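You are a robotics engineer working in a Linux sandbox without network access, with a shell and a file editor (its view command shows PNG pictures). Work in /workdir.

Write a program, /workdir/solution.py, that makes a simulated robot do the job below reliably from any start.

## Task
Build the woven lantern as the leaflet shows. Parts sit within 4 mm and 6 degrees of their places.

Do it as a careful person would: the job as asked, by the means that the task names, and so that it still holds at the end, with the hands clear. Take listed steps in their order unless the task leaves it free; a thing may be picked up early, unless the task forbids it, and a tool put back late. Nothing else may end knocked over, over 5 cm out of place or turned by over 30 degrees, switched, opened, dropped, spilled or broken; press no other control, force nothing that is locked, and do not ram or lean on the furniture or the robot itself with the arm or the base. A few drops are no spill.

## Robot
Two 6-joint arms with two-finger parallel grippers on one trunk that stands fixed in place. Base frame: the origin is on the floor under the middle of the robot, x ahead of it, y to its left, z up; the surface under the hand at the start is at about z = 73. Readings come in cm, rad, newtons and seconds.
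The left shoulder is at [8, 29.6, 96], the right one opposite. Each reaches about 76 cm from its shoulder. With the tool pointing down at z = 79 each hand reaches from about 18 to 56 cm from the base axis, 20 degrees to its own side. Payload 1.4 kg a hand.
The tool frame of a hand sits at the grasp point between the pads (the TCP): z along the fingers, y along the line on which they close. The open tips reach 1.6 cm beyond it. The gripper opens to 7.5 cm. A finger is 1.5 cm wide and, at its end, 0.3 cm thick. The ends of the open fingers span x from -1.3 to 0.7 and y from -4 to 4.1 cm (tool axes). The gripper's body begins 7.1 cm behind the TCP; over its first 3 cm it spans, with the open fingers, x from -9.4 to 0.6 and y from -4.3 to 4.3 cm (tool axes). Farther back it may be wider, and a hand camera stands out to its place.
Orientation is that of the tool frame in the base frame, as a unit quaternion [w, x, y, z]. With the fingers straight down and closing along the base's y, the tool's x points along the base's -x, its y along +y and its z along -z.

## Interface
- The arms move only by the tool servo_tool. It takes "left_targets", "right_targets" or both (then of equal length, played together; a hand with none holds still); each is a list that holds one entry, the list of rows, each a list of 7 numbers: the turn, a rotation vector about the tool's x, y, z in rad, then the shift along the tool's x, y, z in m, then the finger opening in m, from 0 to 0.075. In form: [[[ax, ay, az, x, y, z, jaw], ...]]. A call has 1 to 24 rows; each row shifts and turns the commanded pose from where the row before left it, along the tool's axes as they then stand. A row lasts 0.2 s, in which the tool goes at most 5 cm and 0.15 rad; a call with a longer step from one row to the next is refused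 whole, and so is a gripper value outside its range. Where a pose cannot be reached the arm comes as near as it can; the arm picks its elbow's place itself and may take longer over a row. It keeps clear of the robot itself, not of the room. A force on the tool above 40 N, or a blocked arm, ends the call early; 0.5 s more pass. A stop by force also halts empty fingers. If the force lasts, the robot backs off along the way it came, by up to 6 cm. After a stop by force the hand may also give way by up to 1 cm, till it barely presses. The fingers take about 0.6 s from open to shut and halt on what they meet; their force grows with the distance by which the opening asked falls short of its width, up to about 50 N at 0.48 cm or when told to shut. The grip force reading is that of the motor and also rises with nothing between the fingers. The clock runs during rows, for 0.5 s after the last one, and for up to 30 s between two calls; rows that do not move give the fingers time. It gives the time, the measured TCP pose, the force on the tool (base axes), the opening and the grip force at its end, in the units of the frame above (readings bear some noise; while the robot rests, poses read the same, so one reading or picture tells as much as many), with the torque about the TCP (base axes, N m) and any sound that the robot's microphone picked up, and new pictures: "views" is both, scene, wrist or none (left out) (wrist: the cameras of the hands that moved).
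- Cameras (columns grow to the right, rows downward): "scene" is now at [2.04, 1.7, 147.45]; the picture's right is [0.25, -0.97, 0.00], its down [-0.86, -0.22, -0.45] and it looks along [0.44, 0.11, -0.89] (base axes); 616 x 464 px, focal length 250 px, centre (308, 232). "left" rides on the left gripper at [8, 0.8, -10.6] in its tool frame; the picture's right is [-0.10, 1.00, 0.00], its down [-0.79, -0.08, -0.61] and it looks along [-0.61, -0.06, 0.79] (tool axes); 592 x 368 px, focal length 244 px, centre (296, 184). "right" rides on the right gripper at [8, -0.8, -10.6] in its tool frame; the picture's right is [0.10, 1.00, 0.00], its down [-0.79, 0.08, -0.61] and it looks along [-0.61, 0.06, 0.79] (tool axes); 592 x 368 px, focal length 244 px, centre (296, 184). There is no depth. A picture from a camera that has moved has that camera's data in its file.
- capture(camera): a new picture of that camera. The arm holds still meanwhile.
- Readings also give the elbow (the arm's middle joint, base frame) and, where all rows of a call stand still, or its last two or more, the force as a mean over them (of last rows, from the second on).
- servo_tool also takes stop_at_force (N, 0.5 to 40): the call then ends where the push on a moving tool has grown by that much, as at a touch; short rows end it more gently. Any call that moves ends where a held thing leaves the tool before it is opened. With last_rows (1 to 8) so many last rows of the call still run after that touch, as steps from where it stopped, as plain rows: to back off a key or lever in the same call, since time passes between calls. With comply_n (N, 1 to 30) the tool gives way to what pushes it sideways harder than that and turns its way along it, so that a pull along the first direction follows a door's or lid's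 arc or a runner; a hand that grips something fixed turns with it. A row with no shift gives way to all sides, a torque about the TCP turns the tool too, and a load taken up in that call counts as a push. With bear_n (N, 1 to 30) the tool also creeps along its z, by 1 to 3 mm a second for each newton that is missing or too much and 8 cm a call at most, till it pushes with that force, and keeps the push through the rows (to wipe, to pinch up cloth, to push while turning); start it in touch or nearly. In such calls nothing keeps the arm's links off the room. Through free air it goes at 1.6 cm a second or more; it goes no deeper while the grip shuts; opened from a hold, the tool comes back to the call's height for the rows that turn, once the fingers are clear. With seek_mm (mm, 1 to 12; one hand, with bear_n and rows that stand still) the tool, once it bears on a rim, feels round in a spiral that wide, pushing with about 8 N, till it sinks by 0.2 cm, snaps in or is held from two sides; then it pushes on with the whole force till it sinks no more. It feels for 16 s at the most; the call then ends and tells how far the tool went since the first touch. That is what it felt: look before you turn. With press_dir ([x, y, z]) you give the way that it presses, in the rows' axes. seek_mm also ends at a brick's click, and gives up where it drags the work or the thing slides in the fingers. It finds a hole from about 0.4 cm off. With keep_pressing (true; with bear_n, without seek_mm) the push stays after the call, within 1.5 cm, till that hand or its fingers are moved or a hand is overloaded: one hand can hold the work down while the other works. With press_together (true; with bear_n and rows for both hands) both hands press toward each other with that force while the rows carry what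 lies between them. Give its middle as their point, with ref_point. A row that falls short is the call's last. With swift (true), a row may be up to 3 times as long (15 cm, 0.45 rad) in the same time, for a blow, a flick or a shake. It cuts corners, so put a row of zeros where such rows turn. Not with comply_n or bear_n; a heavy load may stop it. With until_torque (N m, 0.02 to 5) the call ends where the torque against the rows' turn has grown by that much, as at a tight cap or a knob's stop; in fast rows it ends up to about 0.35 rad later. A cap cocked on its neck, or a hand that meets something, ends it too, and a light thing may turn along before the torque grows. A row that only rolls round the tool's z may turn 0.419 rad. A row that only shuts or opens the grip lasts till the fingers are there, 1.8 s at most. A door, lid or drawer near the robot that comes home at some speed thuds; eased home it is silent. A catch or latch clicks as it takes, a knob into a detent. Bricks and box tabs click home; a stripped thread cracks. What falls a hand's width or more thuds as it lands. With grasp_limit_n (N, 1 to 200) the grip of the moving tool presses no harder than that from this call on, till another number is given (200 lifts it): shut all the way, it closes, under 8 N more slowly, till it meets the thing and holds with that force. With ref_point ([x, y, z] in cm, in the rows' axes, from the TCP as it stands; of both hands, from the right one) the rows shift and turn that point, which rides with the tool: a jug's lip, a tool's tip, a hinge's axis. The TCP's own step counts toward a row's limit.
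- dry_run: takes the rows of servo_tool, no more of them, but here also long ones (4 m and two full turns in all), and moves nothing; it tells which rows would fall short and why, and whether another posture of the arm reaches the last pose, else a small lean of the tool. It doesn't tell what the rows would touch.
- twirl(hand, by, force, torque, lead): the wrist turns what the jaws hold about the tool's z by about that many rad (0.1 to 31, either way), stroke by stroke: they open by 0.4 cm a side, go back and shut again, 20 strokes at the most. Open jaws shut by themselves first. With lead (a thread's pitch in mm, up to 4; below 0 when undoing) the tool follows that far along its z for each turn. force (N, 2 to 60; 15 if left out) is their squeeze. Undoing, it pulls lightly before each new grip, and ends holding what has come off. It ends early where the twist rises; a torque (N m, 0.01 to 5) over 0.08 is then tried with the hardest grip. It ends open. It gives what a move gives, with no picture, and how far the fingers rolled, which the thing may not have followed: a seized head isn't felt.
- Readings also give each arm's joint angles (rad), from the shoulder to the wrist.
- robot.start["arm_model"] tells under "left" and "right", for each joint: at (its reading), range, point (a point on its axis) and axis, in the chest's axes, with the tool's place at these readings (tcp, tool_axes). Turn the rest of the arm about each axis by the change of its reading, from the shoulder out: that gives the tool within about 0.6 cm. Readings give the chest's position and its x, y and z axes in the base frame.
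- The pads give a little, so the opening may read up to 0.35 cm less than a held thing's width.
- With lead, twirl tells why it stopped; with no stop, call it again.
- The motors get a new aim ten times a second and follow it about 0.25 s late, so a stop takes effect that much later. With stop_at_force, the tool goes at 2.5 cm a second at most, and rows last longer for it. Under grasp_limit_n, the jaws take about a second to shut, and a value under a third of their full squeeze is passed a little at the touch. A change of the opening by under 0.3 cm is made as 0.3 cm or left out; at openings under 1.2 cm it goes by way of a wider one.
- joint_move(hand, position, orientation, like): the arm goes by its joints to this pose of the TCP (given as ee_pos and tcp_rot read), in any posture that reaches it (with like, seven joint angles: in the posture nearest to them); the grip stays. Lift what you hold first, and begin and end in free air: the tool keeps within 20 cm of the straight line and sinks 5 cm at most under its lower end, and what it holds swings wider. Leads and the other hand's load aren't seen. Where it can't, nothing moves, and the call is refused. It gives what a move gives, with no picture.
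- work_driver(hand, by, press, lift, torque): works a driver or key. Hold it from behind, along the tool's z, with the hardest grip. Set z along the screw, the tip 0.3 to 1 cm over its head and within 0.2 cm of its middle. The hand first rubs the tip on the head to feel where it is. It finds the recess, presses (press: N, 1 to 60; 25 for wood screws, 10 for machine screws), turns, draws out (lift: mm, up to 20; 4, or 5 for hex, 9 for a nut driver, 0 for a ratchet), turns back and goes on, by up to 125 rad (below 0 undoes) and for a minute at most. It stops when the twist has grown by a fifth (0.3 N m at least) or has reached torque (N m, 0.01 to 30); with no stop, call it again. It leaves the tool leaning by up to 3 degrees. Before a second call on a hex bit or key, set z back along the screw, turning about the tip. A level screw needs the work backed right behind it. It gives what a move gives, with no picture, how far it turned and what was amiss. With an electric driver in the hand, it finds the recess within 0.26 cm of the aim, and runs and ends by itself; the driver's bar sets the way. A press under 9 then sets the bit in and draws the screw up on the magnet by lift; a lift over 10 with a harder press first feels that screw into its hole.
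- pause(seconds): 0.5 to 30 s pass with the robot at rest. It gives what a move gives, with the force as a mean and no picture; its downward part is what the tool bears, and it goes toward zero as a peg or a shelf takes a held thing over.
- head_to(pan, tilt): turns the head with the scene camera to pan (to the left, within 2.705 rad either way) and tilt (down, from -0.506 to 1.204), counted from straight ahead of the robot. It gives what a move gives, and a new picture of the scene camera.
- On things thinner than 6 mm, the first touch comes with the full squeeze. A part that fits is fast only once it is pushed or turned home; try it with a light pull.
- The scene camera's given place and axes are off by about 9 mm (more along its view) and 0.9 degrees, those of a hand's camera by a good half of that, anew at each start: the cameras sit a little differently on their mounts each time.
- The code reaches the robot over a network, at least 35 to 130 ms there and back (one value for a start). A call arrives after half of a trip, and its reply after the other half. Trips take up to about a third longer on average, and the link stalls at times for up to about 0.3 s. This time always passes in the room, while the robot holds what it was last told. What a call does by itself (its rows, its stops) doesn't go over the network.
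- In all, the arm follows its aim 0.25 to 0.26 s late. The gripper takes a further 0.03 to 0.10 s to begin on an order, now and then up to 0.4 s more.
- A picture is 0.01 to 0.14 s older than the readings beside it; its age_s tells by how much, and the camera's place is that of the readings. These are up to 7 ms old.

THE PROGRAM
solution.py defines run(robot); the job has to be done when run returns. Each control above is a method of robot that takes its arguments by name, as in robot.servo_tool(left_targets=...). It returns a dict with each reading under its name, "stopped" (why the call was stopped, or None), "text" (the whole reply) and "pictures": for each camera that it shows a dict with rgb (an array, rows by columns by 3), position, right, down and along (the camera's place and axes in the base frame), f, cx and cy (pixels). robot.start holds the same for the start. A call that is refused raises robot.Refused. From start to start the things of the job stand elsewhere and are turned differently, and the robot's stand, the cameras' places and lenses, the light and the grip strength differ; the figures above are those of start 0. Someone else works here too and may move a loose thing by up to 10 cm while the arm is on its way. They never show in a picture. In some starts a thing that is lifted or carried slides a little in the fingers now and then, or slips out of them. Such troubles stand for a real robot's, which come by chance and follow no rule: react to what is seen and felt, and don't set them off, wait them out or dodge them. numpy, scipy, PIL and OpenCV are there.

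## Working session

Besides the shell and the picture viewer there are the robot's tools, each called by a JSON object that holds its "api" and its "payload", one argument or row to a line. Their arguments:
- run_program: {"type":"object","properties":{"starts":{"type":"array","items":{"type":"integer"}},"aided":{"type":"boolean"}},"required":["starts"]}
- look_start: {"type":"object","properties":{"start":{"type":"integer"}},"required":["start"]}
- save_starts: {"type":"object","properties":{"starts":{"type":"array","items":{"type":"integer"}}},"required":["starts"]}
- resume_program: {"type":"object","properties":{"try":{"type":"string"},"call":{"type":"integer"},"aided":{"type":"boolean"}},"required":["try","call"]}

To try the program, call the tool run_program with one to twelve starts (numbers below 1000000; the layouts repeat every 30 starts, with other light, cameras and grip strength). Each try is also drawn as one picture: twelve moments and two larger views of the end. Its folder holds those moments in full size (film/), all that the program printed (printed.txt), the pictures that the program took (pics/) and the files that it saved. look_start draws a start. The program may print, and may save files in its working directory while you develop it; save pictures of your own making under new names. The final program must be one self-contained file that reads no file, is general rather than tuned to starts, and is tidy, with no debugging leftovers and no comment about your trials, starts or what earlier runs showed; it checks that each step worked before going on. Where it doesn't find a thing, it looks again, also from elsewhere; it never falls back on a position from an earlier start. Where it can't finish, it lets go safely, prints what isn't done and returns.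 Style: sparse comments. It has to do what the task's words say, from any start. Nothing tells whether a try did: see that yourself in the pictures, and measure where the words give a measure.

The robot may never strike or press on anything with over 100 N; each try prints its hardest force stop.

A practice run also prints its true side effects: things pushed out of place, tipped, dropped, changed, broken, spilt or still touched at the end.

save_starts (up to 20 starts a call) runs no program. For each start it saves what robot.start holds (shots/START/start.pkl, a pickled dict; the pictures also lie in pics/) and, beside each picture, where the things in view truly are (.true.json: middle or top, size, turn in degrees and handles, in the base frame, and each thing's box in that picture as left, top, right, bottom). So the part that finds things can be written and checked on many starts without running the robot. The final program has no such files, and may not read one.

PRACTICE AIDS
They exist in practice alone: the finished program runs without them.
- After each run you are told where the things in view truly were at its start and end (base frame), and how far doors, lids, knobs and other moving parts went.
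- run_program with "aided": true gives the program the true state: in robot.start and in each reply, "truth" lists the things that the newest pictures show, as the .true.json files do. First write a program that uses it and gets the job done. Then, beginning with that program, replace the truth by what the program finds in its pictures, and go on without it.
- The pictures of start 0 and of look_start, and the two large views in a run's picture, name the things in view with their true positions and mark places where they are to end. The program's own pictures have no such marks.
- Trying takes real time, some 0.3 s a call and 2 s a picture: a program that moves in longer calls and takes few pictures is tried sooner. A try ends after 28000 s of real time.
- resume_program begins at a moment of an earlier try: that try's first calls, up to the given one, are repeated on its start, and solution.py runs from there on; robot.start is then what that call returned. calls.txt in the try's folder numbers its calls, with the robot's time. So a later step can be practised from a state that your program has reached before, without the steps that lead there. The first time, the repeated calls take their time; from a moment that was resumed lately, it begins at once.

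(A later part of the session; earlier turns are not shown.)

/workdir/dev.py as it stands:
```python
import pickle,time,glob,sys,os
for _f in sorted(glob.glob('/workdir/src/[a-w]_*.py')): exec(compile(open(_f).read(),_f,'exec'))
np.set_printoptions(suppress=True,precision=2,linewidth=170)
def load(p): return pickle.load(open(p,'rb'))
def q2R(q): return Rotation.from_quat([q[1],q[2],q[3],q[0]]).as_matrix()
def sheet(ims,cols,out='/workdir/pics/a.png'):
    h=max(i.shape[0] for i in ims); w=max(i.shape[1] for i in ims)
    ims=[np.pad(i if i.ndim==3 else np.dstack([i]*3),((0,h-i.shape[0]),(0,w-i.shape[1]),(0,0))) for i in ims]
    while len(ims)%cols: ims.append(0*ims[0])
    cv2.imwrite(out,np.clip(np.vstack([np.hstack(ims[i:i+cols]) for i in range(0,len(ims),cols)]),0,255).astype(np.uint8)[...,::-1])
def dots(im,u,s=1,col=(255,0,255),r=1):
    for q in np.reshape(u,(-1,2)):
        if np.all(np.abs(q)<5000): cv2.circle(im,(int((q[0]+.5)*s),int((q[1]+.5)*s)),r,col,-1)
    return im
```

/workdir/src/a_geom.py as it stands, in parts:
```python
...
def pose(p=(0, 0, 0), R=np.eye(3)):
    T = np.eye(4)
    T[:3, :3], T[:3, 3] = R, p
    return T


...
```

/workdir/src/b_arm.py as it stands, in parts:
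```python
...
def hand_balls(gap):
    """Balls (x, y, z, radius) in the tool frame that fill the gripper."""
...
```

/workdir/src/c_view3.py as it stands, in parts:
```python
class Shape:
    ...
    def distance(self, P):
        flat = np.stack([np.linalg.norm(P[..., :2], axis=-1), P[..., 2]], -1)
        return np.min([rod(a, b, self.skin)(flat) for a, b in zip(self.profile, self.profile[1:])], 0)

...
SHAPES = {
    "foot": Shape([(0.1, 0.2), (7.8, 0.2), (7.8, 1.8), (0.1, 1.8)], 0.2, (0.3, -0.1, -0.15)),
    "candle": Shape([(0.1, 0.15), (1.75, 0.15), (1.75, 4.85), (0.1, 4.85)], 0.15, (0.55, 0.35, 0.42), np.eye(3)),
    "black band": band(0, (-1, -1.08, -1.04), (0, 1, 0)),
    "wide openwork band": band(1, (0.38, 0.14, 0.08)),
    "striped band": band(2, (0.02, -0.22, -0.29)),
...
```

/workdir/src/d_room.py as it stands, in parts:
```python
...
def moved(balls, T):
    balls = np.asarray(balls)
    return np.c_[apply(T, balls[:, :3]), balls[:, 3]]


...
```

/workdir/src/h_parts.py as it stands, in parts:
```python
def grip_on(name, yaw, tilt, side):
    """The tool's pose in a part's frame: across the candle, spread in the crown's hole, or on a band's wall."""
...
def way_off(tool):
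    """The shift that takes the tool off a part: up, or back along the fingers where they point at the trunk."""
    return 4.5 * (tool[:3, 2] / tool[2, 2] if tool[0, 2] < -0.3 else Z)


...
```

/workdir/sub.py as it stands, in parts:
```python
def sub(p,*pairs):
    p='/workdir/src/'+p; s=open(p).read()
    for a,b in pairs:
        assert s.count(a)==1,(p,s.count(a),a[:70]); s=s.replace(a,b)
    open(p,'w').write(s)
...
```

```bash
cd /workdir; cat src/h_parts.py
```

```text
def grip_on(name, yaw, tilt, side):
    """The tool's pose in a part's frame: across the candle, spread in the crown's hole, or on a band's wall."""
    shape, R = SHAPES[name], attitude(yaw, tilt)
    if name == "candle":
        return pose((shape.height - 1.5) * Z - R @ [-0.4, 0, 0.5], R)
    if name == "crown":
        return pose((shape.height - 1.1) * Z - R @ [0, 0, 1.6], R)
    R, z = turn(yaw * Z) @ turn(side * LEAN * X) @ attitude(0, tilt), shape.height - 0.9
    wall = z * Z + np.interp(z, *shape.profile.T[::-1]) * side * level(yaw + np.pi / 2)
    return pose(wall - R @ [-0.4, 0, 0.7], R)


def way_off(tool):
    """The shift that takes the tool off a part: up, or back along the fingers where they point at the trunk."""
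    return 4.5 * (tool[:3, 2] / tool[2, 2] if tool[0, 2] < -0.3 else Z)


def jaws_for(name):
    """The openings for coming up to a part, for holding it and for letting it go."""
    return {"candle": (6.2, 0, 5.0), "crown": (0.6, 3.2, 0.6)}.get(name, (3.0, 0, 1.4))


def grips_for(name):
    """(cost, tilt, side) of the grips that hold a part well."""
    tilts = [20, 10, 30, 0, 40] + (name != "crown") * [50, -12, -25, -38] + (name == "candle") * [55, 59, -45]
    rate, sides = 0.03 if name == "crown" else 0.01, (1, -1) if "band" in name else (1,)
    return [(rate * abs(tilt - 20), np.radians(tilt), side) for tilt in tilts for side in sides]


class Parts:
    """The steps that pick up the round parts and put them on the foot. The right hand only brings them nearer."""

    def seat(self, name):
        height = 0 if name == "candle" else 0.2 + 2.9 * STACK.index(name)
        return pose(self.foot[:3, 3] + height * Z)

    def lantern(self):
        return ["foot", "ring", *self.placed, *(("rib", hole) for hole in self.holes)]

    def pick_plan(self, hand, name, T, grips):
        """The tool's pose for picking up a part that lies at T, and its clearance."""
        toppled, options = T[2, 2] < 0.5, []
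        ahead = heading(T[2, :3]) if toppled else hand.arm.bearing(T[:3, 3])
        for cost, tilt, side in grips:
            for yaw in [np.pi * (tilt > 0)] if toppled else np.radians(np.arange(-100, 101, 12.5)):
                tool = T @ grip_on(name, ahead + yaw, tilt, side)
                options.append((cost + 0.4 * abs(yaw) * (not toppled), [tool, shifted(tool, way_off(tool))], tool))
        wide = jaws_for(name)[0]
        return hand.choose(options, 1.3, [name, "arm"] + ["table"] * (not toppled), wide, swept_balls(wide))

    def slide(self, tool):
        """How far above its seat a band has to be let go, so that the hand keeps clear of the ribs."""
        balls, heights = moved(hand_balls(1.4), tool), np.arange(17, 0.1, -0.2)
        balls = balls[np.linalg.norm(balls[:, :2] - self.foot[:2, 3], axis=1) < 7 + balls[:, 3]]
        P = balls[:, :3] + heights[:, None, None] * Z
        room = np.min([(self.solids["rib", hole](P) - balls[:, 3]).min(1) for hole in self.holes], 0)
        return heights[np.minimum.accumulate(room) > 0.3].min(initial=17)

    def put_plan(self, name, held):
        """The part's poses over the lantern and where it is let go, and the clearance."""
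        hand, seat, options = self.left, self.seat(name), []
        facing = heading(inv(held)[:3, 1]) - np.pi / 2
        hover = (RING_TOP + 1.4 if name == "candle" else 92.8) - seat[2, 3]
        for yaw in np.radians(np.arange(-90, 91, 7.5)):
            T = seat @ pose(R=turn((hand.arm.bearing(seat[:3, 3]) + yaw - facing) * Z))
            slide = self.slide(T @ inv(held)) if "band" in name else 0.15 * (name == "crown")
            poses = shifted(T, hover * Z), shifted(T, slide * Z)
            options.append((0.4 * abs(yaw) + 0.25 * slide, [P @ inv(held) for P in poses], poses))
        return hand.choose(options, 1.3, self.lantern() + [name, "arm"], jaws_for(name)[2], NO_BALLS)

    def fitting_grips(self, name):
        """The grips with which the left hand can put a part in its place, with the cost of doing so."""
        fitting = []
        for cost, tilt, side in grips_for(name):
            if name == "candle" and not 0 <= tilt < 0.9:
                continue
            held = inv(grip_on(name, 0, tilt, side))
            poses, room = self.put_plan(name, held)
            spare = self.put_plan(name, held @ pose(-Z, turn(0.05 * Y)))[1] if room > 0.8 else 0
            if spare > 0.5:
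                fitting.append((cost + 0.25 * (poses[1][2, 3] - self.seat(name)[2, 3]), tilt, side))
        return fitting

    def carrier(self, name, fitting):
        """Which hand takes a part, the tool's pose for it, and whether it can go on to the lantern."""
        tool, room = self.pick_plan(self.left, name, self.at[name], fitting)
        if room > 0.8:
            return self.left, tool, True
        plans = [(hand, *self.pick_plan(hand, name, self.at[name], grips_for(name))) for hand in self.hands]
        hand, other_tool, other_room = max(plans, key=lambda plan: min(plan[2], 1.3) - 0.01 * np.linalg.norm(plan[0].arm.point[0] - self.at[name][:3, 3]))
        if room > max(other_room - 0.2, 0.2):
            return self.left, tool, True
        return hand, other_tool if other_room > 0.1 else None, False

    def fetch(self, name):
        """Ends with the part in the left hand; one that lies awkwardly is first set down nearer."""
        fitting = self.fitting_grips(name)
        for hand in self.hands:
            if name in hand.left_at:
                self.at.setdefault(name, hand.left_at.pop(name))
        for _ in range(5):
            if name not in self.at:
                self.survey(name)
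            hand = self.carrier(name, fitting)[0]
            self.ready(hand)
            if not self.locate(hand, name):
                continue
            chosen, tool, onward = self.carrier(name, fitting)
            if tool is None:
                raise Trouble(f"the {name} is out of reach")
            self.ready(chosen)
            self.pick(chosen, name, tool)
            if onward:
                return
            self.set_down(chosen, fitting)
        raise Trouble(f"the {name} cannot be got hold of")

    def pick(self, hand, name, tool):
        wide, tight, _ = jaws_for(name)
        hand.go(shifted(tool, way_off(tool)), jaw=wide, rest=1, picture=True)
        T, score = find_part(hand.view(NO_BALLS), SHAPES[name], self.at[name], 2)
        self.note("pick", hand.side, name, offset(self.at[name], T)[3:], round(score, 2), np.degrees(heading(tool[:3, 1]) - np.pi / 2), np.degrees(np.arcsin(-tool[2, 0])))
        if score < 0.35:
            raise Trouble(f"the {name} is not under the hand")
        tool = shifted(tool, offset(self.at[name], T)[3:])
        if np.linalg.norm(offset(hand.T, tool)[3:5]) > 0.4:
            hand.glide(shifted(tool, 0.85 * way_off(tool)), step=1.5)
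        hand.glide(tool, step=1.5)
        hand.settle(tool, 0.2)
        hand.grip(tight)
        hand.hold(name, inv(hand.T) @ T)
        hand.check_hold()
        del self.at[name]
        self.furnish()
        hand.rise(way_off(tool), rest=1, picture=True)
        self.see_load(hand)

    def see_load(self, hand):
        held, quality = find_held_part(hand.own_view(NO_BALLS), SHAPES[hand.holds], hand.held)
        self.note("held", hand.holds, hand.gap, offset(hand.held, held), round(quality, 2))
        if quality > 0.3:
            hand.hold(hand.holds, held)

    def free_spots(self, hand, radius):
        """Bare places on the table, the handiest first."""
        spots = spots_in(24, 52, -28, 60, 3)
        solids = [drum(T[:3, 3], SHAPES[name].radius, 80) for name, T in self.at.items()]
        solids += [self.solids[name] for name in ("foot", "block", "leaflet")]
        spots = spots[np.min([solid(spots + Z) for solid in solids], 0) > radius + 2.5]
        far = lambda hand: np.linalg.norm(spots[:, :2] - hand.arm.point[0, :2], axis=1)
        return spots[np.argsort(np.abs(far(self.left) - 40) + np.maximum(far(hand) - 45, 0) + 0.5 * np.abs(spots[:, 0] - 32))]

    def set_down(self, hand, fitting=None):
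        """Sets a part on the table, where the left hand can take it with a fitting grip."""
        name, facing = hand.holds, heading(inv(hand.held)[:3, 1]) - np.pi / 2
        for spot in self.free_spots(hand, SHAPES[name].radius)[:40]:
            options = []
            for yaw in np.radians(np.arange(-90, 91, 15)):
                tool = pose(spot + 0.25 * Z, turn((hand.arm.bearing(spot) + yaw - facing) * Z)) @ inv(hand.held)
                options.append((0.4 * abs(yaw), [tool, shifted(tool, 4.5 * Z)], tool))
            tool, room = hand.choose(options, 1.5, ["table"], jaws_for(name)[2], NO_BALLS)
            if room > 1 and (not fitting or self.pick_plan(self.left, name, pose(spot), fitting)[1] > 1.2):
                break
        else:
            raise Trouble(f"there is no place to set the {name} down")
        self.note("set down", hand.side, name, spot)
        hand.go(shifted(tool, 4.5 * Z), rest=1, picture=True)
        place = tool @ hand.held
        self.see_load(hand)
        tool = place @ inv(hand.held)
        hand.glide(tool, step=1.2)
        hand.settle(tool, 0.2, hand.held[:3, 3])
        hand.let_go(jaws_for(name)[2])
        hand.rise(4.5 * Z)
        self.at[name] = pose(spot)
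        self.furnish()

    def lay_down_rib(self, hand):
        options = []
        for spot, yaw, lean in itertools.product(self.free_spots(hand, 6)[:40:5], np.arange(0, 6.2, 0.8), (1.5, 1, 0.5, 0)):
            for spin in np.arange(4) * np.pi / 2:
                tool = pose(spot + Z, turn(lean * level(yaw)) @ turn(spin * Z)) @ inv(hand.held)
                options.append((-0.5 * lean, [tool], tool))
        tool, room = hand.choose(options, 0.5)
        if room < 0.2:
            raise Trouble("there is no place to lay the rib down")
        hand.go(tool)
        hand.let_go(3)
        hand.rise(4 * Z)

    def hover(self, name):
        """Brings the load over its place and sees how it lies in the fingers; returns where it is let go."""
        hand = self.left
        self.ready(hand)
        for move in (hand.go, hand.glide):
            poses, room = self.put_plan(name, hand.held)
            if room < 0.2:
                raise Trouble(f"the {name} lies badly in the fingers")
            before = hand.held
            move(poses[0] @ inv(hand.held), rest=1, picture=True)
            self.see_load(hand)
            if np.linalg.norm(offset(before, hand.held) * [7, 7, 7, 1, 1, 1]) < 0.5:
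                break
        return poses[1]

    def add_candle(self):
        hand = self.left
        self.fetch("candle")
        seat = self.hover("candle")
        for attempt in range(6):
            view = hand.view(moved([[0, 0, z, 2.0] for z in (0.5, 2, 3.5, 5)], hand.T @ hand.held))
            foot, _, quality = fit_outline([view], self.foot, foot_outline, (8, 5, 3, 2), [0.01] * 3 + [0.5] * 3)
            self.note("ring", offset(self.foot, foot), round(quality, 2))
            if quality < 0.4:
                raise Trouble("the foot is not in its place")
            mouth = apply(foot, (RING_TOP - FOOT_TOP) * Z) + 0.04 * max(attempt - 1, 0) * level(2.4 * attempt)
            at = lambda height: pose(mouth + height * Z, seat[:3, :3]) @ inv(hand.held)
            if self.insert(at, mouth, Z, 1.4) > 0.65:
                break
            hand.glide(at(1.4), step=0.7, rest=1, picture=True)
            self.see_load(hand)
        else:
            raise Trouble("the candle does not go into the ring")
        hand.let_go(jaws_for("candle")[2])
        hand.rise(5.5 * Z, rest=1, picture=True)
        elsewhere = (self.look_at(hand, mouth, yaw, 0.3, 18, ["ring"]) and self.candle_stands() for yaw in (0.7, -0.7))
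        if not self.candle_stands() and not any(elsewhere):
            raise Trouble("the candle does not stand in the ring")
        self.placed.append("candle")
        self.furnish()

    def candle_stands(self):
        outline, spread = SHAPES["candle"].outline, [1e-3] * 3 + [0.05] * 3
        T, _, quality = fit_outline([self.left.view(NO_BALLS)], self.seat("candle"), outline, (6, 4, 3), spread)
        self.note("candle", offset(self.seat("candle"), T)[3:], round(quality, 2))
        return quality > 0.4 and np.linalg.norm(offset(self.seat("candle"), T)) < 0.7

    def add_ring(self, name):
        """Lowers a band or the crown over the ribs as far as the hand can follow, and lets it go."""
        hand = self.left
        if name not in self.placed and name not in self.at:
            self.placed += [name] * (name in self.stack_offsets([name]))
        if name not in self.placed:
            self.fetch(name)
            low = self.hover(name)
            self.note("slide", name, round(low[2, 3] - self.seat(name)[2, 3], 1))
            hand.glide(low @ inv(hand.held), step=1.5)
            hand.settle(low @ inv(hand.held), 0.1, hand.held[:3, 3], 6)
            self.note("off", apply(hand.T, hand.held[:3, 3]) - low[:3, 3])
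            hand.let_go(jaws_for(name)[2])
            hand.rise((93.5 - low[2, 3]) * Z)
            self.placed.append(name)
        self.furnish()
        self.true_up()

    def stack_offsets(self, names):
        """How far each of these parts lies off the lantern's middle, if it is seen at the height of its seat."""
        views, offsets = self.lantern_views(), {}
        for name in names:
            others = [self.solids[other] for other in self.lantern() if other != name]
            off, quality = find_stacked_part(views, SHAPES[name], self.seat(name), others)
            self.note("   stack", name, off[:2], round(quality, 2))
            if quality > 0.3 and not ribs_show(views, SHAPES[name], self.seat(name)):
                offsets[name] = off * [1, 1, 0]
        return offsets

    def true_up(self):
        """Pushes what has landed off the middle to its place, from the bottom up. The ribs centre the lowest band."""
        pushed, way, deeper = None, None, 0
        for _ in range(8):
            offsets = self.stack_offsets(self.placed[1:])
            if self.placed[-1] not in offsets:
                raise Trouble(f"the {self.placed.pop()} is not on its seat")
            for name, off in offsets.items():
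                size = np.linalg.norm(off)
                if name != STACK[0] and size > (0.23 if name == self.placed[-1] else 0.28):
                    again = name == pushed and unit(off) @ way > 0.7
                    pushed, way, deeper = name, unit(off), deeper + 0.6 * size if again else 0.15
                    if self.push(name, way, deeper):
                        break
                    if size > 0.38:
                        raise Trouble(f"the {name} lies off the middle, out of the fingers' reach")
            else:
                return
        raise Trouble("the bands do not stay in the middle")

    def push_options(self, name, way):
        """Poses in which the tips of the shut fingers just touch a seated part, from about this side."""
        seat, balls, bearing = self.seat(name), hand_balls(0), self.left.arm.bearing(self.foot[:3, 3])
        tips, shape = balls[balls[:, 2] > 1], SHAPES[name]
        asides, yaws = np.arange(-1.05, 1.1, 0.35), np.arange(-1.6, 1.7, 0.4)
        for aside, yaw, tilt, lean in itertools.product(asides, yaws, (0, 0.4, 0.8), (0, 0.3, 0.6)):
            out = level(heading(way) + aside)
            R = turn(lean * np.cross(Z, out)) @ attitude(bearing + yaw, tilt)
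            tip = tips[np.argmin(tips[:, :3] @ R.T @ out)]
            reach = np.interp(1.2, *shape.profile.T[::-1]) + shape.skin + tip[3]
            T = pose(seat[:3, 3] + 1.2 * Z + reach * out - R @ tip[:3], R)
            gaps = self.solids[name](apply(T, balls[:, :3])) - balls[:, 3]
            if gaps[balls[:, 2] < 0].min() > 0.25:
                T = shifted(T, -gaps.min() * out)
                yield 0.45 * abs(aside) + 0.1 * (abs(yaw) + tilt + abs(lean - 0.3)), [T, shifted(T, 2.2 * out)], (T, out, tip[:3])

    def push(self, name, way, deeper):
        hand = self.left
        choice, room = hand.choose(self.push_options(name, way), 0.8, [name], 0)
        self.note("push", name, way[:2], round(deeper, 2), round(room, 2))
        if room < 0.4:
            return False
        T, out, tip = choice
        T = shifted(T, -deeper * out)
        hand.go(shifted(T, 2.2 * out), margin=1.5, jaw=0)
        hand.glide(shifted(T, 0.9 * out), step=1)
        hand.shove(T, tip, -out)
        hand.glide(shifted(T, 2.2 * out), step=1)
        return True
```

```bash
cd /workdir; cat src/e_hand.py src/d_room.py
```

```text
class Hand:
    """Moves one arm in true poses and keeps it clear of the room's solids."""

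    def __init__(self, robot, side, solids):
        self.robot, self.side, self.solids = robot, side, solids
        self.arm, self.as_read = Arm(robot.start, side), Arm(robot.start, side)
        self.take(robot.start)
        self.aim, self.jaw, self.first_gap = self.read, 7.5, self.gap
        self.table = table_colour(robot.start["pictures"][side])
        self.nominal_mount = inv(self.arm.fk(self.read)) @ View(robot.start["pictures"][side]).T
        self.mount, self.other, self.calibrated = self.nominal_mount, None, False
        self.holds, self.left_at = None, {}
        self.hold(None, None)

    def hold(self, name, held):
        """Notes what is in the fingers, and its pose in the tool frame; or where it has left them."""
        if self.holds and not name:
            self.left_at[self.holds] = pose([*(self.T @ self.held)[:2, 3], TABLE])
        self.holds, self.held = name, held
        self.load = NO_BALLS if name is None else rib_balls(held) if name == "rib" else SHAPES[name].balls(held)

    def check_hold(self):
        if self.holds and abs(self.gap - self.jaw) < 0.25:
            name = self.holds
            self.hold(None, None)
            raise Trouble(f"the {name} is not in the fingers")

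    def take(self, reply):
        self.reply = reply
        self.read = np.array(reply[self.side + "_joint angles"])[JOINTS]
        self.gap = reply[self.side + "_finger_gap"]
        self.force = np.array(reply[self.side + "_contact_force"])

    @property
    def q(self):
        return self.arm.true_angles(self.read)

    @property
    def T(self):
        return self.arm.fk(self.q)

    def clearance(self, q, ignore=(), jaw=None, load=None):
        jaw = self.gap if jaw is None else jaw
        if load is None:
            load = self.load if self.holds else swept_balls(jaw)
        riders = np.vstack([hand_balls(jaw), load])
        P, radii = self.arm.balls(q, riders)
        solids = [solid for name, solid in self.solids.items() if name not in ignore]
        if "arm" not in ignore:
            solids.append(cloud(*self.other.arm.balls(self.other.q, np.vstack([COARSE_HAND, self.other.load[::3]]))))
        room = np.min([(solid(P) - radii).min(-1) for solid in solids], 0)
        return np.minimum(room, self.from_body(q, riders))

    def from_body(self, q, riders):
        """How far the hand is from the trunk and the upper arm, less what the robot itself keeps clear."""
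        T, joints, _ = self.as_read.skeleton(q - self.arm.zero)
        P, joints = apply(T, riders[:, :3]), joints[..., None, :]
        shoulder = rod(self.arm.point[0] - 6 * Z, self.arm.point[0] + 3 * Z, 3.8)
        upper_arm = rod(joints[..., 1, :, :], joints[..., 2, :, :], 3.8)
        return np.min([(part(P) - riders[:, 3]).min(-1) for part in (PLATE, MAST, shoulder, upper_arm)], 0) - 1.7

    def play(self, aims, jaw=None, step=4.5, rest=0, picture=False, **options):
        """Runs through commanded joint angles. The jaws close at the outset, but open only at the end."""
        jaw = self.jaw if jaw is None or self.holds else jaw
        rows, last, on_the_way, self.jaw = [], self.aim, min(jaw, self.jaw), jaw
        for aim in aims:
            aim = np.clip(aim, *(self.arm.range + [0.01, -0.01]).T)
            fine = self.arm.fk(np.linspace(last, aim, 9))
            sizes = np.linalg.norm([offset(a, b).reshape(2, 3) for a, b in zip(fine, fine[1:])], axis=2)
            poses = self.arm.fk(np.linspace(last, aim, int(8 * np.max(sizes / [min(0.135, step / 20), step])) + 2))
            rows += [offset(pose(), inv(a) @ b) * [1, 1, 1, 0.01, 0.01, 0.01] for a, b in zip(poses, poses[1:])]
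            last = aim
        rows = [[*map(float, row), on_the_way / 100] for row in rows]
        rows += [[0] * 6 + [jaw / 100]] * max(rest, 3 * (jaw > on_the_way))
        for i in range(0, len(rows), 24):
            views = "wrist" if picture and i + 24 >= len(rows) else "none"
            self.take(self.robot.servo_tool(**{self.side + "_targets": [rows[i:i + 24]]}, views=views, **options))
            self.aim = self.read
            self.check_hold()
            short = "out of reach" in self.reply["text"]
            if self.reply["stopped"] or short and np.abs((last - self.read) * LEVER).max() > 2:
                raise Trouble(f"the {self.side} arm was held up")
            self.aim = self.read if short else last

    def travel(self, q, margin=2.0, jaw=None, **options):
        """Goes to these angles round whatever stands in the way, the slower the nearer it comes to things."""
        low, high = (self.arm.range + [0.15, -0.15]).T
        clearance = lambda q: self.clearance(q, jaw=self.gap if jaw is None else min(jaw, self.gap))
        way, aims = shortest_way(self.q, q, clearance, margin, low, high), []
        for a, b in zip(way, way[1:]):
            fine = line(a * LEVER, b * LEVER, 0.5) / LEVER
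            speed = np.clip(0.8 * ndimage.minimum_filter1d(clearance(fine), 7), 1.5, 4.5)
            aims += [*fine[:-1][np.diff(np.cumsum(0.5 / speed).astype(int)) > 0], b, b]
        self.play([self.arm.read_angles(aim) for aim in aims], jaw, **options)

    def glide(self, goal, **options):
        """Goes straight to a pose."""
        start, q, aims = self.T, self.q, []
        lead, way = self.aim - self.read, offset(start, goal)
        for u in line(0, 1, 1.5 / (np.linalg.norm(way * [20, 20, 20, 1, 1, 1]) + 0.1))[1:]:
            reached = self.arm.ik(nudged(start, u * way), q, -0.01)
            if reached is not None:
                q = reached
                aims.append(self.arm.read_angles(q) + lead * (1 - u))
        if reached is None:
            raise Trouble("a pose is out of reach")
        self.play(aims, **options)

    def nudge(self, move, **options):
        """Moves the command by a small turn about the TCP and a shift."""
        T, P, A = self.arm.skeleton(self.q)
        J = np.r_[A.T, np.cross(A, T[:3, 3] - P).T] * [[20], [20], [20], [1], [1], [1]]
        dq = np.linalg.solve(J.T @ J + 0.5 * np.eye(6), J.T @ (move * [20, 20, 20, 1, 1, 1]))
        self.play([self.aim + dq], **options)

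    def correction(self, goal, point):
        """The step that brings a point of the tool to its place in the goal; its attitude matters less."""
        T = self.T
        spin = offset(T, goal)[:3]
        spin *= max(0, 1 - 0.006 / (np.linalg.norm(spin) + 1e-9))
        return np.r_[spin, apply(goal, point) - apply(T, point) - np.cross(spin, T[:3, :3] @ point)]

    def settle(self, goal, within=0.2, point=np.zeros(3), tries=4):
        for _ in range(tries):
            if np.linalg.norm(apply(goal, point) - apply(self.T, point)) < within:
                break
            self.nudge(0.8 * self.correction(goal, point))

    def shove(self, goal, point, way):
        """Brings a point of the tool up to its place in the goal, in ever shorter steps along this way."""
        for _ in range(7):
            left = (apply(goal, point) - apply(self.T, point)) @ way
            if left < 0.07:
                break
            self.nudge(0.6 * (self.correction(shifted(goal, -left * way), point) + np.r_[0, 0, 0, left * way]))

    def judge(self, poses, ignore=(), jaw=None, load=None):
        """The least clearance over these poses, from the joints' ends too, or None if one is out of reach."""
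        qs = [None]
        for T in poses:
            qs.append(self.arm.ik(T, qs[-1]))
            if qs[-1] is None:
                return None
        qs = np.array(qs[1:])
        return min(self.clearance(qs, ignore, jaw, load).min(), 12 * np.abs((qs - self.arm.zero)[..., None] - self.arm.range).min())

    def choose(self, options, enough, ignore=(), jaw=None, load=None):
        """From (cost, poses, result) options, the result with the best clearance less cost, and that clearance."""
        best = -np.inf, None, -np.inf
        for cost, poses, result in sorted(options, key=lambda option: option[0]):
            if enough - cost <= best[0]:
                break
            room = self.judge(poses, ignore, jaw, load)
            if room is not None and min(room, enough) - cost > best[0]:
                best = min(room, enough) - cost, result, room
        return best[1:]

    def go(self, goal, **options):
        q = self.arm.ik(goal)
        if q is None:
            raise Trouble("a pose is out of reach")
        self.travel(q, **options)

    def grip(self, jaw, force=200):
        self.play([], jaw, rest=3, grasp_limit_n=force)

    def let_go(self, jaw):
        self.hold(None, None)
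        self.grip(jaw)

    def rise(self, shift, **options):
        """Backs off by a shift; the hand swings outward at the end of its reach, and gives way to the trunk."""
        axis, own = np.cross(level(self.arm.bearing(self.T[:3, 3])), Z), hand_balls(self.gap)
        for ahead, swing in itertools.product((0, 1, 2.5, 5), (0, 0.05, 0.1, 0.2, 0.3)):
            goal = nudged(self.T, np.r_[swing * axis, shift + ahead * X])
            q = self.arm.ik(goal, self.q, 0.03)
            if q is not None and self.from_body(q, own) > 0.1:
                return self.glide(goal, step=1.5, **options)

    def park(self):
        if np.abs(self.read - PARKED).max() > 0.1:
            self.travel(self.arm.true_angles(PARKED))

    def view(self, hidden=None):
        """The newest picture; with hidden balls given, the robot is masked as well."""
        pictures = self.reply["pictures"]
        if self.side not in pictures:
            pictures = self.robot.capture(camera=self.side)["pictures"]
        hidden = () if hidden is None else np.vstack([hidden, PLATE_EDGE, moved(hand_balls(self.gap), self.T)])
        return View(pictures[self.side], self.T @ self.mount, self.table, hidden)

    def own_view(self, hidden=None):
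        """The same in the tool frame."""
        view = self.view(hidden)
        view.T = self.mount
        return view


PARKED = np.array([-1.4, 0.02, 1.68, 1.4, 1.57, 0])
NO_BALLS = np.zeros((0, 4))
PLATE, MAST = box(pose([0, 0, 83]), [15.2, 42.2, 2.5]), rod(85 * Z, 150 * Z, 4.5)
PLATE_EDGE = np.array([(x, y, 85, 1.5) for x in (15, 13, 11) for y in range(-42, 43)])
COARSE_HAND = np.array([(0, 0, -0.5, 2.5), (-3, 0, -4, 4), (-4.4, 0, -8, 6.8), (-4.4, 0, -15, 4), (7, 0, -12, 3.5)])


def rod(a, b, radius):
    def distance(P):
        u = np.clip(np.sum((P - a) * (b - a), -1) / np.sum((b - a) ** 2, -1), 0, 1)
        return np.linalg.norm(P - a - u[..., None] * (b - a), axis=-1) - radius
    return distance


def beyond(d):
    return np.linalg.norm(np.maximum(d, 0), axis=-1) + np.minimum(d.max(-1), 0)


def box(T, half):
    return lambda P: beyond(np.abs(apply(inv(T), P)) - half)


def drum(centre, radius, top):
    return lambda P: beyond(np.stack([np.linalg.norm(P[..., :2] - centre[:2], axis=-1) - radius, P[..., 2] - top], -1))


def leaflet_solid(T):
    board, stand = box(T @ pose([10, 0, 13]), [10.5, 21.5, 14]), T[:3, :3] @ np.cross(LEAFLET_UP, Y)
    return lambda P: np.maximum(board(P), (P - T[:3, 3]) @ stand - 0.5)


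def cloud(centres, radii):
    def distance(P):
        squares = np.sum(P ** 2, -1)[..., None] - 2 * P @ centres.T + np.sum(centres ** 2, 1)
        return np.min(np.sqrt(np.maximum(squares, 0)) - radii, -1)
    return distance


def moved(balls, T):
    balls = np.asarray(balls)
    return np.c_[apply(T, balls[:, :3]), balls[:, 3]]


def rib_balls(rib):
    return np.c_[apply(rib, line(0 * Z, RIB_LEN * Z, 0.75)), np.full(26, RIB_R)]


def rib_solid(rib):
    return rod(rib[:3, 3], apply(rib, (RIB_LEN - RIB_R) * Z), RIB_R + 0.05)


def shortest_way(start, goal, clearance, margin, low, high):
    """Corners of a path in joint space that keeps the margin, but for its ends, where there may be less."""
    ends = np.array([start, goal])
    at_ends = clearance(ends)

    def free(q):
        from_ends = np.linalg.norm((q[:, None] - ends) * LEVER, axis=-1)
        return clearance(q) >= np.minimum(margin, np.min(at_ends - 0.15 + 0.12 * from_ends, 1))

    def passable(a, b):
        steps = line(a * LEVER, b * LEVER, 1.0) / LEVER
        return free(steps[::5]).all() and free(steps).all()

    if passable(start, goal):
        return [start, goal]
    random, nodes, known = np.random.default_rng(0), ends, {(0, 1): False}
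    for width in (6, 10, 14, 20, 26):
        along = np.clip(random.uniform(-0.25, 1.25, (90, 1)), 0, 1)
        new = np.clip(start + along * (goal - start) + random.normal(size=(90, 6)) * width / np.maximum(LEVER, 30), low, high)
        nodes = np.vstack([nodes, new[clearance(new) > margin]])
        cost = np.linalg.norm((nodes[:, None] - nodes) * LEVER, axis=-1) + 4
        for (i, j), good in known.items():
            cost[i, j] = cost[j, i] = cost[i, j] * good
        for _ in range(250):
            before = dijkstra(cost, indices=1, return_predecessors=True)[1]
            if before[0] < 0:
                break
            way = [0]
            while way[-1] != 1:
                way.append(before[way[-1]])
            for i, j in map(sorted, zip(way, way[1:])):
                if (i, j) not in known:
                    known[i, j] = passable(nodes[i], nodes[j])
                if not known[i, j]:
                    cost[i, j] = cost[j, i] = 0
                    break
            else:
                return list(nodes[way])
    raise Trouble("there is no free way for the arm")
```

```bash
cd /workdir; cat src/i_job.py src/b_arm.py; cat fakeall.sh; wc fake.py
```

```text
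class Job(Sighting, Ribs, Parts):
    def __init__(self, robot):
        self.robot = robot
        self.solids = {"things": box(pose([60, 0, 80]), [45, 70, 12]), "leaflet": box(pose([70, 20, 85]), [15, 40, 15])}
        self.hands = self.left, self.right = Hand(robot, "left", self.solids), Hand(robot, "right", self.solids)
        self.left.other, self.right.other = self.right, self.left
        self.at, self.slots, self.holes, self.placed = {}, set(range(8)), {}, []
        self.good_grip = True

    def build(self):
        self.attempt(self.get_bearings)
        self.attempt(self.add_candle)
        while len(self.holes) < 8:
            self.attempt(self.add_rib)
        for name in STACK[:-1]:
            self.attempt(self.add_ring, name)
        self.attempt(self.true_ribs)
        self.attempt(self.add_ring, "crown")

    def attempt(self, step, *args):
        for left in range(5, -1, -1):
            try:
                if left < 5:
                    self.recover()
                return step(*args)
            except (Trouble, ValueError, self.robot.Refused) as trouble:
                self.note("TROUBLE", step.__name__, repr(trouble))
                if not left:
                    raise Trouble(str(trouble)) from None

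    def recover(self):
        """Backs off, and finds out anew where everything is."""
        for hand in self.hands:
            hand.rise(4 * Z)
        if self.left.calibrated:
            for hand in self.hands:
                if hand.holds in SHAPES:
                    self.set_down(hand)
            if self.left.holds:
                self.hand_over(self.left)
            self.survey()
            self.refind_foot()

    def withdraw(self):
        for hand in self.hands:
            try:
                hand.rise(4 * Z)
                if hand.holds:
                    (self.lay_down_rib if hand.holds == "rib" else self.set_down)(hand)
                hand.park()
            except (Trouble, self.robot.Refused) as trouble:
                print(f"The {hand.side} hand could not be drawn back: {trouble}.")


def run(robot):
    job = Job(robot)
    try:
        job.build()
        print("The lantern is built.")
    except Trouble as trouble:
        missing = [name for name in ["candle"] + STACK if name not in job.placed]
        print(f"Not finished: {trouble}. Ribs missing: {8 - len(job.holes)}; parts missing: {', '.join(missing) or 'none'}.")
    job.withdraw()
JOINTS = [0, 1, 3, 4, 5, 6]
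LEVER = np.array([45, 45, 35, 25, 25, 12.0])
FINGER_Z = np.array([-5.8, -4.5, -3, -2, -1.2, -0.5, 0.5, 1.2, 1.6])
FINGER_THICK = np.array([2.3, 1.97, 1.35, 0.92, 0.62, 0.51, 0.33, 0.2, 0.2])
FINGER_BACK = np.array([-9.4, -6.9, -4.9, -3.8, -3.1, -2.6, -1.6, -0.9, -0.7])
FINGER_FRONT = 0.66


def hand_balls(gap):
    """Balls (x, y, z, radius) in the tool frame that fill the gripper."""
    balls = []
    for z in (1.35, 0.8, 0.2, -0.5, -1.3, -2.2, -3.2, -4.2, -5.2):
        thick = np.interp(z, FINGER_Z, FINGER_THICK)
        r = max(thick / 2, 0.17)
        for x in line(FINGER_FRONT - r, np.interp(z, FINGER_Z, FINGER_BACK) + r, max(0.7, 2 * r)):
            balls += [(x, s * (gap / 2 + r), z, r) for s in (-1, 1)]
    wide = max(4.3, gap / 2 + 2.3) - 1
    balls += [(x, y, z, 1) for x in line(-8.4, -0.4, 2.1) for y in line(-wide, wide, 2.3) for z in (-6.8, -8.6)]
    balls += [(-4.4, 0, z, 3.1) for z in (-12, -15, -18)]
    balls += [(x, 0, z, 1.2) for x, z in ((0, -13), (2.5, -13), (5, -12.6))]
    return np.array(balls + [(7.9, y, -12.3, 1.9) for y in (-0.6, 0.6)])


def swept_balls(gap):
    """Balls round the space between the fingers, which they sweep as they open."""
    edge = (0, 1.1), (-1.2, 0.2), (-2.3, -0.9), (-3.6, -2.2), (-5.2, -3.6), (0.2, -0.5), (0.2, -2.1), (0.2, -3.7)
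    return np.array([(x, y, z, 0.4) for x, z in edge for y in line(-gap / 2, gap / 2, 2)[1:-1]]).reshape(-1, 4)


class Arm:
    """Kinematics of one arm. Its angles q are true ones: the readings plus the calibrated errors."""

    def __init__(self, start, side):
        model, chest = start["arm_model"][side], np.array(start["chest position"])
        self.at, self.range = np.array(model["at"])[JOINTS], np.array(model["range"])[JOINTS]
        self.range[2, 0] = 0.29  # just short of the stretched elbow
        self.point, self.axis = np.array(model["point"])[JOINTS] + chest, unit(np.array(model["axis"])[JOINTS])
        self.tool0 = pose(model["tcp"] + chest, turn(turn_of(np.array(model["tool_axes"]).T)))
        self.cross = np.cross(np.eye(3), self.axis[:, None])
        self.zero, self.sag, self.shift = np.zeros(6), np.zeros(6), np.zeros(3)

    def links(self, q):
        a = (np.asarray(q) - self.at)[..., None, None]
        L = np.zeros(a.shape[:-2] + (4, 4))
        R = np.eye(3) + np.sin(a) * self.cross + (1 - np.cos(a)) * (self.cross @ self.cross)
        L[..., :3, :3], L[..., :3, 3], L[..., 3, 3] = R, self.point - np.einsum("...ij,...j", R, self.point), 1
        L[..., 0, :3, 3] += self.shift
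        for i in range(1, 6):
            L[..., i, :, :] = L[..., i - 1, :, :] @ L[..., i, :, :]
        return L

    def fk(self, q):
        return self.links(q)[..., 5, :, :] @ self.tool0

    def skeleton(self, q):
        L = self.links(q)
        R = L[..., :3, :3]
        points = np.einsum("...ij,...j", R, self.point) + L[..., :3, 3]
        return L[..., 5, :, :] @ self.tool0, points, np.einsum("...ij,...j", R, self.axis)

    def weight(self, q):
        """Gravity's torque on each joint in N m."""
        T, P, A = self.skeleton(q)
        masses = (P[2], 1.2, 2), (P[3], 1.0, 3), (P[4], 0.5, 4), (apply(T, [-4.4, 0, -11]), 0.9, 6)
        return sum(0.098 * m * np.sum(np.cross(Z, c - P) * A, 1) * (np.arange(6) < n) for c, m, n in masses)

    def true_angles(self, read):
        return read + self.zero + self.sag * self.weight(read)

    def read_angles(self, q):
        return q - self.zero - self.sag * self.weight(q - self.zero)

    def bearing(self, p):
        return heading(np.asarray(p)[:2] - self.point[0, :2])

    def ik(self, goal, q=None, spare=0.06):
        """Angles that give the pose and keep `spare` from the joints' ends, or None."""
        if q is None:
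            q = np.array([self.axis[0, 2] * self.bearing(goal[:3, 3]), 0.4, 1.5, 0.9, np.pi / 2, 0])
        low, high = (self.range + self.zero[:, None] + [spare, -spare]).T
        low[2] += 2 * spare
        for _ in range(40):
            T, P, A = self.skeleton(q)
            e = offset(T, goal) * [20, 20, 20, 1, 1, 1]
            if np.abs(e).max() < 0.005:
                return q
            J = np.r_[20 * A.T, np.cross(A, T[:3, 3] - P).T]
            dq = np.linalg.solve(J.T @ J + 0.3 * np.eye(6), J.T @ e)
            q, before = np.clip(q + dq * min(1, 0.5 / np.abs(dq).max()), low, high), q
            if np.abs(q - before).max() < 1e-5:
                break
        return None

    def balls(self, q, tool_balls):
        """Centres and radii of balls that fill the forearm, the wrist and what rides on the tool."""
        T, P, A = self.skeleton(q)
        elbow, wrist, bend = P[..., 2, :], P[..., 3, :], P[..., 4, :]
        out = A[..., 4, :]
        limb = [(elbow + u * (wrist - elbow), 4.8 - 1.3 * u) for u in np.linspace(0, 1, 6)]
        limb += [(bend, 3.6), (bend + 3 * out, 3.6), ((bend + wrist) / 2, 3.6), (bend - 4 * out, 3.2)]
        centres = np.stack([c for c, _ in limb], -2)
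        return np.concatenate([centres, apply(T, tool_balls[:, :3])], -2), np.r_[[r for _, r in limb], tool_balls[:, 3]]


export OMP_NUM_THREADS=1 OPENBLAS_NUM_THREADS=1
echo "$@" | tr ' ' '\n' | xargs -P2 -n1 python3 fake.py 2>&1 | sort -n > /tmp/all.txt
  67  261 3688 fake.py
```

```bash
cd /workdir; cat fake.py; sed -n 1,60p src/c_view3.py; cat sub.py
```

```text
# kinematic dry run of the whole job on true layouts
import sys
from dev import *
import dev
A=load('lays.pkl'); G=dev.__dict__
LEAF=load('leaf.pkl')
class Rb:
    Refused=KeyError
def trial(s,verbose=False,edit=None):
    rb=Rb(); rb.start=load(f'shots/{s}/start.pkl'); a=A[s]; ev=[]; worst=[9]
    def note(self,*x):
        if verbose: print(*x)
        if x[0]=='TROUBLE': ev.append('!%s'%x[2][:60])
        if x[0]=='set down': ev.append('ferry-%s-%s(%d,%d)'%(x[1][0],x[2][:4],*x[3][:2]))
        if x[0]=='push' and x[4]<0.6: ev.append('P%s%.1f'%(x[1][:2],x[4]))
        if x[0]=='straighten': ev.append('S%.1f'%x[4])
        if x[0]=='offer': ev.append('H')
        if x[0]=='slide': ev.append('%.1f'%x[2])
        if x[0]=='over' and x[2]<0.5: ev.append('tight%.1f'%x[2])
        if x[0]=='pick' and (abs(x[6]-20)>15): ev.append('%s:t%d'%(x[2][:4],x[6]))
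    Job.note=note
    def play(self,aims,jaw=None,**k):
        if jaw is not None: self.jaw=jaw; self.gap={0:.6*(not k.get('margin',0) and not len(aims)),3.2:2.5}.get(jaw,jaw)
        if len(aims): self.read=self.aim=np.array(aims[-1])
    Hand.play=play; Hand.own_view=lambda s,h=None:None; Hand.view=lambda s,h=None:None
    G['find_part']=lambda v,sh,T,r:(T,1); G['find_held_part']=lambda v,sh,T:(T,1); G['find_standing_rib']=lambda v,T,r=0:(T,2)
    G['find_held_rib']=lambda v,h:(h,1,True); G['find_hole']=lambda v,h:(h,1); G['find_offered_rib']=lambda v,T:(T,2); G['fit_outline']=lambda v,T,*x:(T,0,1)
    rng=np.random.default_rng(s); cnt={}
    def anchor(views,foot,sc):
        if 'v' not in cnt:
            cnt['v']=1; d=[v-foot[:3,3] for v in views]; ev.append('V(%s)'%','.join('%d/%d/%d'%(np.degrees(heading(-x)),np.degrees(np.arccos(unit(x)[2])),np.linalg.norm(x)) for x in d))
        return foot,1
    G['anchor']=anchor; Hand.view=lambda s,h=None:(s.T@s.mount)[:3,3]
    def stacked(views,shape,seat,others):
        k=round(seat[2,3]); cnt[k]=cnt.get(k,0)+1
        return (0.35*level(rng.uniform(0,7)) if cnt[k]<4 else np.zeros(3)),1
    G['find_stacked_part']=stacked; G['ribs_show']=lambda *a:False
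    def tops(view,foot,exp):
        cnt['t']=cnt.get('t',0)+1; sl=rng.uniform(.3,.6,8)*rng.choice([-1,1],8)*(cnt['t']==9); o=around(8)@foot[:3,:3].T
        P=np.r_[foot[:2,3],RIB_TOP]+2.65*o+sl[:,None]*np.cross(Z,o); return {h:P[h] for h in sorted(exp)}
    G['find_rib_tops']=tops
    def cal(self,hand,marks,doubt):
        n=0
        for T,_,views in marks:
            for v in views: n+=not self.look_at(hand,T[:3,3],*v)
        if n: ev.append('nolook%d'%n)
        hand.calibrated=True; return [m[0] for m in marks]
    Job.calibrate_hand=cal
    def bear(self):
        for h in self.hands: h.park()
        self.foot=pose([*a['foot']['centre'][:2],75],turn(np.radians(a['foot']['yaw'])*Z)); self.rack=pose([*a['ribs'].mean(0),RACK_TOP]); self.leaflet=LEAF[s]
        self.at={n:pose([*(a[n]['centre'][:2] if n in a else (26,68)),73]) for n in list(SHAPES)[1:]}
        if edit: edit(self)
        self.furnish()
        self.calibrate_hand(self.left,[(self.foot,0,((0, 0, 17), (0.7, 0.35, 14), (0, 0.6, 16), (-0.7, 0.35, 14))),(self.rack,0,((0, 0.3, 20), (0.5, 0.6, 19)))],0)
    Job.get_bearings=bear
    Job.see_load=lambda s,h:None; Job.candle_stands=lambda s:True
    def rec(self): raise SystemError
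    Job.recover=rec
    t=time.time(); J=Job(rb)
    try: J.build()
    except SystemError: ev.append('FAIL holes=%d placed=%d'%(len(J.holes),len(J.placed)))
    out=' '.join(ev)
    for k in range(8,1,-1): out=out.replace('H '*k,'H%d '%k)
    print(s,out,'%ds'%(time.time()-t),flush=True); return J
if __name__=='__main__':
    for s in sys.argv[1:]: trial(int(s.strip('v')),'v' in s)
class Shape:
    """A round part: all that lies within `skin` of its profile, a chain of (radius, height) points.

    Its tint is its colour against the table's, on a log scale; the mix of colours rises at its edge.
    """

    def __init__(self, profile, skin, tint, mix=(-1, 1, 0)):
        self.profile, self.skin, self.tint, self.mix = np.array(profile, float), skin, tint, np.float32(mix)
        self.radius, self.height = self.profile.max(0) + skin

    def hoops(self, step):
        return np.vstack([line(a, b, step)[:-1] for a, b in zip(self.profile, self.profile[1:])] + [self.profile[-1]])

    def distance(self, P):
        flat = np.stack([np.linalg.norm(P[..., :2], axis=-1), P[..., 2]], -1)
        return np.min([rod(a, b, self.skin)(flat) for a, b in zip(self.profile, self.profile[1:])], 0)

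    def solid(self, T):
        return lambda P: self.distance(apply(inv(T), P))

    def balls(self, T):
        P = np.vstack([z * Z + r * around(int(5 * r) + 1) for r, z in self.hoops(2.5)])
        return np.c_[apply(T, P), np.full(len(P), self.skin + 0.1)]

    def edges(self, eye, n=64, step=3.0):
        """Points of the silhouette, tangents, and directions that lead off the part."""
        r, z = self.hoops(min(step, self.radius / 2)).T[..., None, None]
        centres = (r * around(n) + z * Z).reshape(-1, 3)
        along, ray = np.cross(Z, centres), unit(centres - eye)
        off = unit(np.cross(along, ray) + 1e-9)
        P, along, ray, off = (np.r_[a, b] for a, b in ((centres, centres), (along, along), (ray, ray), (off, -off)))
        P = P + self.skin * off
        depths = line(-2 * self.radius - 2, 2 * self.radius + 2, 0.3)[:, None, None]
        seen = self.distance(P + depths * ray).min(0) > -0.015
        seen &= self.distance(P + 0.25 * off + depths * ray).min(0) > 0.15
        return P[seen], unit(along[seen] + 1e-9), off[seen]

    def outline(self, view, eye, reach):
        yield (view.rgb @ self.mix, 10, *self.edges(eye))

    def template(self, eye):
        """Points that lie just inside the silhouette, and points just outside it."""
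        P, _, off = self.edges(eye, 32)
        return P - (0.7 if self.profile[-1, 0] < 1 else 0.3) * off, P + 0.7 * off


def band(k, *looks):
    return Shape([(6.93 - 0.513 * k, 0.26), (6.52 - 0.513 * k, 2.64)], 0.255, *looks)


SHAPES = {
    "foot": Shape([(0.1, 0.2), (7.8, 0.2), (7.8, 1.8), (0.1, 1.8)], 0.2, (0.3, -0.1, -0.15)),
    "candle": Shape([(0.1, 0.15), (1.75, 0.15), (1.75, 4.85), (0.1, 4.85)], 0.15, (0.55, 0.35, 0.42), np.eye(3)),
    "black band": band(0, (-1, -1.08, -1.04), (0, 1, 0)),
    "wide openwork band": band(1, (0.38, 0.14, 0.08)),
    "striped band": band(2, (0.02, -0.22, -0.29)),
    "narrow openwork band": band(3, (0.35, 0.1, 0.04)),
    "red band": band(4, (0.06, -0.68, -0.67)),
    "crown": Shape([(4.38, 0.27), (4.1, 1.8), (3.4, 2.35), (0.1, 2.43)], 0.27, (-0.8, -0.95, -0.88), (0, 1, 0)),
}
def sub(p,*pairs):
    p='/workdir/src/'+p; s=open(p).read()
    for a,b in pairs:
        assert s.count(a)==1,(p,s.count(a),a[:70]); s=s.replace(a,b)
    open(p,'w').write(s)
def between(p,a,b,new):
    p='/workdir/src/'+p; s=open(p).read(); i=s.index(a); j=s.index(b,i+1) if b else len(s)
    open(p,'w').write(s[:i]+new+s[j:])
```

```bash
cd /workdir; cat > t65.py <<'E'
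from dev import *
for name in ("black band","red band"):
  sh=SHAPES[name]
  for tilt in (50,40,30,20,0,-12,-25,-38):
    out=[]
    for side in (1,):
        tool=grip_on(name,0,np.radians(tilt),side)
        for gap in (3.0,2.4,2.0,1.4,0.55):
            b=moved(hand_balls(gap),tool)
            d=sh.distance(b[:,:3])-b[:,3]
            # approach path
            w=way_off(tool)
            dm=min((sh.distance(b[:,:3]+u*w)-b[:,3]).min() for u in np.linspace(0,1,10))
            i=np.argmin(d)
            out.append('%.1f: %.2f/%.2f'%(gap,d.min(),dm))
    print(name[:5],tilt,' | '.join(out), np.round(hand_balls(0.55)[i],1))
E
python3 t65.py
```

```text
black 50 3.0: 0.72/0.72 | 2.4: 0.49/0.49 | 2.0: 0.35/0.35 | 1.4: 0.10/0.10 | 0.6: -0.30/-0.30 [ 0.3 -0.6 -1.3  0.3]
black 40 3.0: 0.94/0.92 | 2.4: 0.67/0.62 | 2.0: 0.49/0.43 | 1.4: 0.23/0.15 | 0.6: -0.13/-0.24 [ 0.4 -0.5 -0.5  0.3]
black 30 3.0: 1.08/0.92 | 2.4: 0.79/0.63 | 2.0: 0.59/0.44 | 1.4: 0.30/0.17 | 0.6: -0.11/-0.25 [ 0.4 -0.5 -0.5  0.3]
black 20 3.0: 1.12/0.92 | 2.4: 0.83/0.64 | 2.0: 0.63/0.45 | 1.4: 0.35/0.16 | 0.6: -0.06/-0.27 [ 0.5 -0.5  0.2  0.2]
black 0 3.0: 0.95/0.92 | 2.4: 0.69/0.63 | 2.0: 0.52/0.43 | 1.4: 0.28/0.14 | 0.6: -0.12/-0.22 [-1.7 -0.5  0.2  0.2]
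black -12 3.0: 0.65/0.65 | 2.4: 0.44/0.44 | 2.0: 0.32/0.32 | 1.4: 0.05/0.05 | 0.6: -0.34/-0.34 [-2.3 -0.5 -0.5  0.3]
black -25 3.0: -0.18/-0.18 | 2.4: -0.30/-0.30 | 2.0: -0.35/-0.35 | 1.4: -0.34/-0.34 | 0.6: -0.45/-0.46 [-2.9 -0.6 -1.3  0.3]
black -38 3.0: -0.70/-0.70 | 2.4: -0.71/-0.71 | 2.0: -0.75/-0.75 | 1.4: -0.57/-0.58 | 0.6: -0.54/-0.54 [-2.2 -0.6 -1.3  0.3]
red b 50 3.0: 0.30/0.30 | 2.4: 0.15/0.15 | 2.0: 0.05/0.05 | 1.4: -0.08/-0.08 | 0.6: -0.46/-0.46 [ 0.3 -0.6 -1.3  0.3]
red b 40 3.0: 0.70/0.70 | 2.4: 0.46/0.46 | 2.0: 0.30/0.30 | 1.4: 0.07/0.07 | 0.6: -0.21/-0.25 [ 0.4 -0.5 -0.5  0.3]
red b 30 3.0: 0.91/0.90 | 2.4: 0.69/0.62 | 2.0: 0.50/0.43 | 1.4: 0.22/0.16 | 0.6: -0.18/-0.26 [ 0.4 -0.5 -0.5  0.3]
red b 20 3.0: 1.02/0.90 | 2.4: 0.74/0.62 | 2.0: 0.56/0.44 | 1.4: 0.28/0.14 | 0.6: -0.11/-0.28 [ 0.4 -0.5 -0.5  0.3]
red b 0 3.0: 0.70/0.70 | 2.4: 0.48/0.48 | 2.0: 0.33/0.33 | 1.4: 0.13/0.11 | 0.6: -0.18/-0.24 [-1.7 -0.5  0.2  0.2]
red b -12 3.0: 0.24/0.24 | 2.4: 0.12/0.12 | 2.0: 0.06/0.06 | 1.4: -0.15/-0.15 | 0.6: -0.49/-0.49 [-2.3 -0.5 -0.5  0.3]
red b -25 3.0: -0.38/-0.38 | 2.4: -0.35/-0.35 | 2.0: -0.49/-0.49 | 1.4: -0.46/-0.46 | 0.6: -0.45/-0.45 [-2.3 -0.5 -0.5  0.3]
red b -38 3.0: -0.56/-0.56 | 2.4: -0.75/-0.75 | 2.0: -0.64/-0.64 | 1.4: -0.44/-0.44 | 0.6: -0.48/-0.51 [-1.6 -0.6 -1.3  0.3]
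```

```bash
cd /workdir; cat > q.py <<'E'
from sub import *
sub('h_parts.py',
("    return pose(wall - R @ [-0.4, 0, 0.7], R)", "    return pose(wall - R @ [-0.4 + 2 * min(tilt, 0), 0, 0.7 + 0.5 * tilt ** 2 * (tilt < 0)], R)"),
("[50, -12, -25, -38] + (name == \"candle\") * [55, 59, -45]", "[50, -12, -25] + (name == \"candle\") * [55, 59, -38, -45]"))
E
python3 q.py; python3 t65.py | grep -E ' -(12|25) '
cat > t66.py <<'E'
from dev import *
for t in (20,0,-12,-25):
    tool=grip_on("black band",0,np.radians(t),1); b=moved(hand_balls(0.55),tool); low=b[b[:,2]-b[:,3]<2.9]
    print(t,'depth %.2f'%(2.9-(b[:,2]-b[:,3]).min()),'span',np.round([(low[:,0]-low[:,3]).min(),(low[:,0]+low[:,3]).max()],1))
E
python3 t66.py
```

```text
black -12 3.0: 0.89/0.88 | 2.4: 0.67/0.59 | 2.0: 0.48/0.40 | 1.4: 0.20/0.11 | 0.6: -0.17/-0.31 [-2.3 -0.5 -0.5  0.3]
black -25 3.0: 0.31/0.31 | 2.4: 0.31/0.31 | 2.0: 0.30/0.30 | 1.4: 0.16/0.16 | 0.6: -0.24/-0.24 [ 0.5 -0.4  1.4  0.2]
red b -12 3.0: 0.55/0.55 | 2.4: 0.40/0.40 | 2.0: 0.31/0.30 | 1.4: 0.06/0.02 | 0.6: -0.28/-0.38 [-2.3 -0.5 -0.5  0.3]
red b -25 3.0: 0.11/0.11 | 2.4: 0.08/0.08 | 2.0: 0.09/0.09 | 1.4: -0.04/-0.04 | 0.6: -0.36/-0.36 [ 0.5 -0.4  1.4  0.2]
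20 depth 2.05 span [-1.4  1.3]
0 depth 1.79 span [-1.1  2.2]
-12 depth 1.72 span [-1.6  2. ]
-25 depth 1.39 span [-2.   2.7]
```

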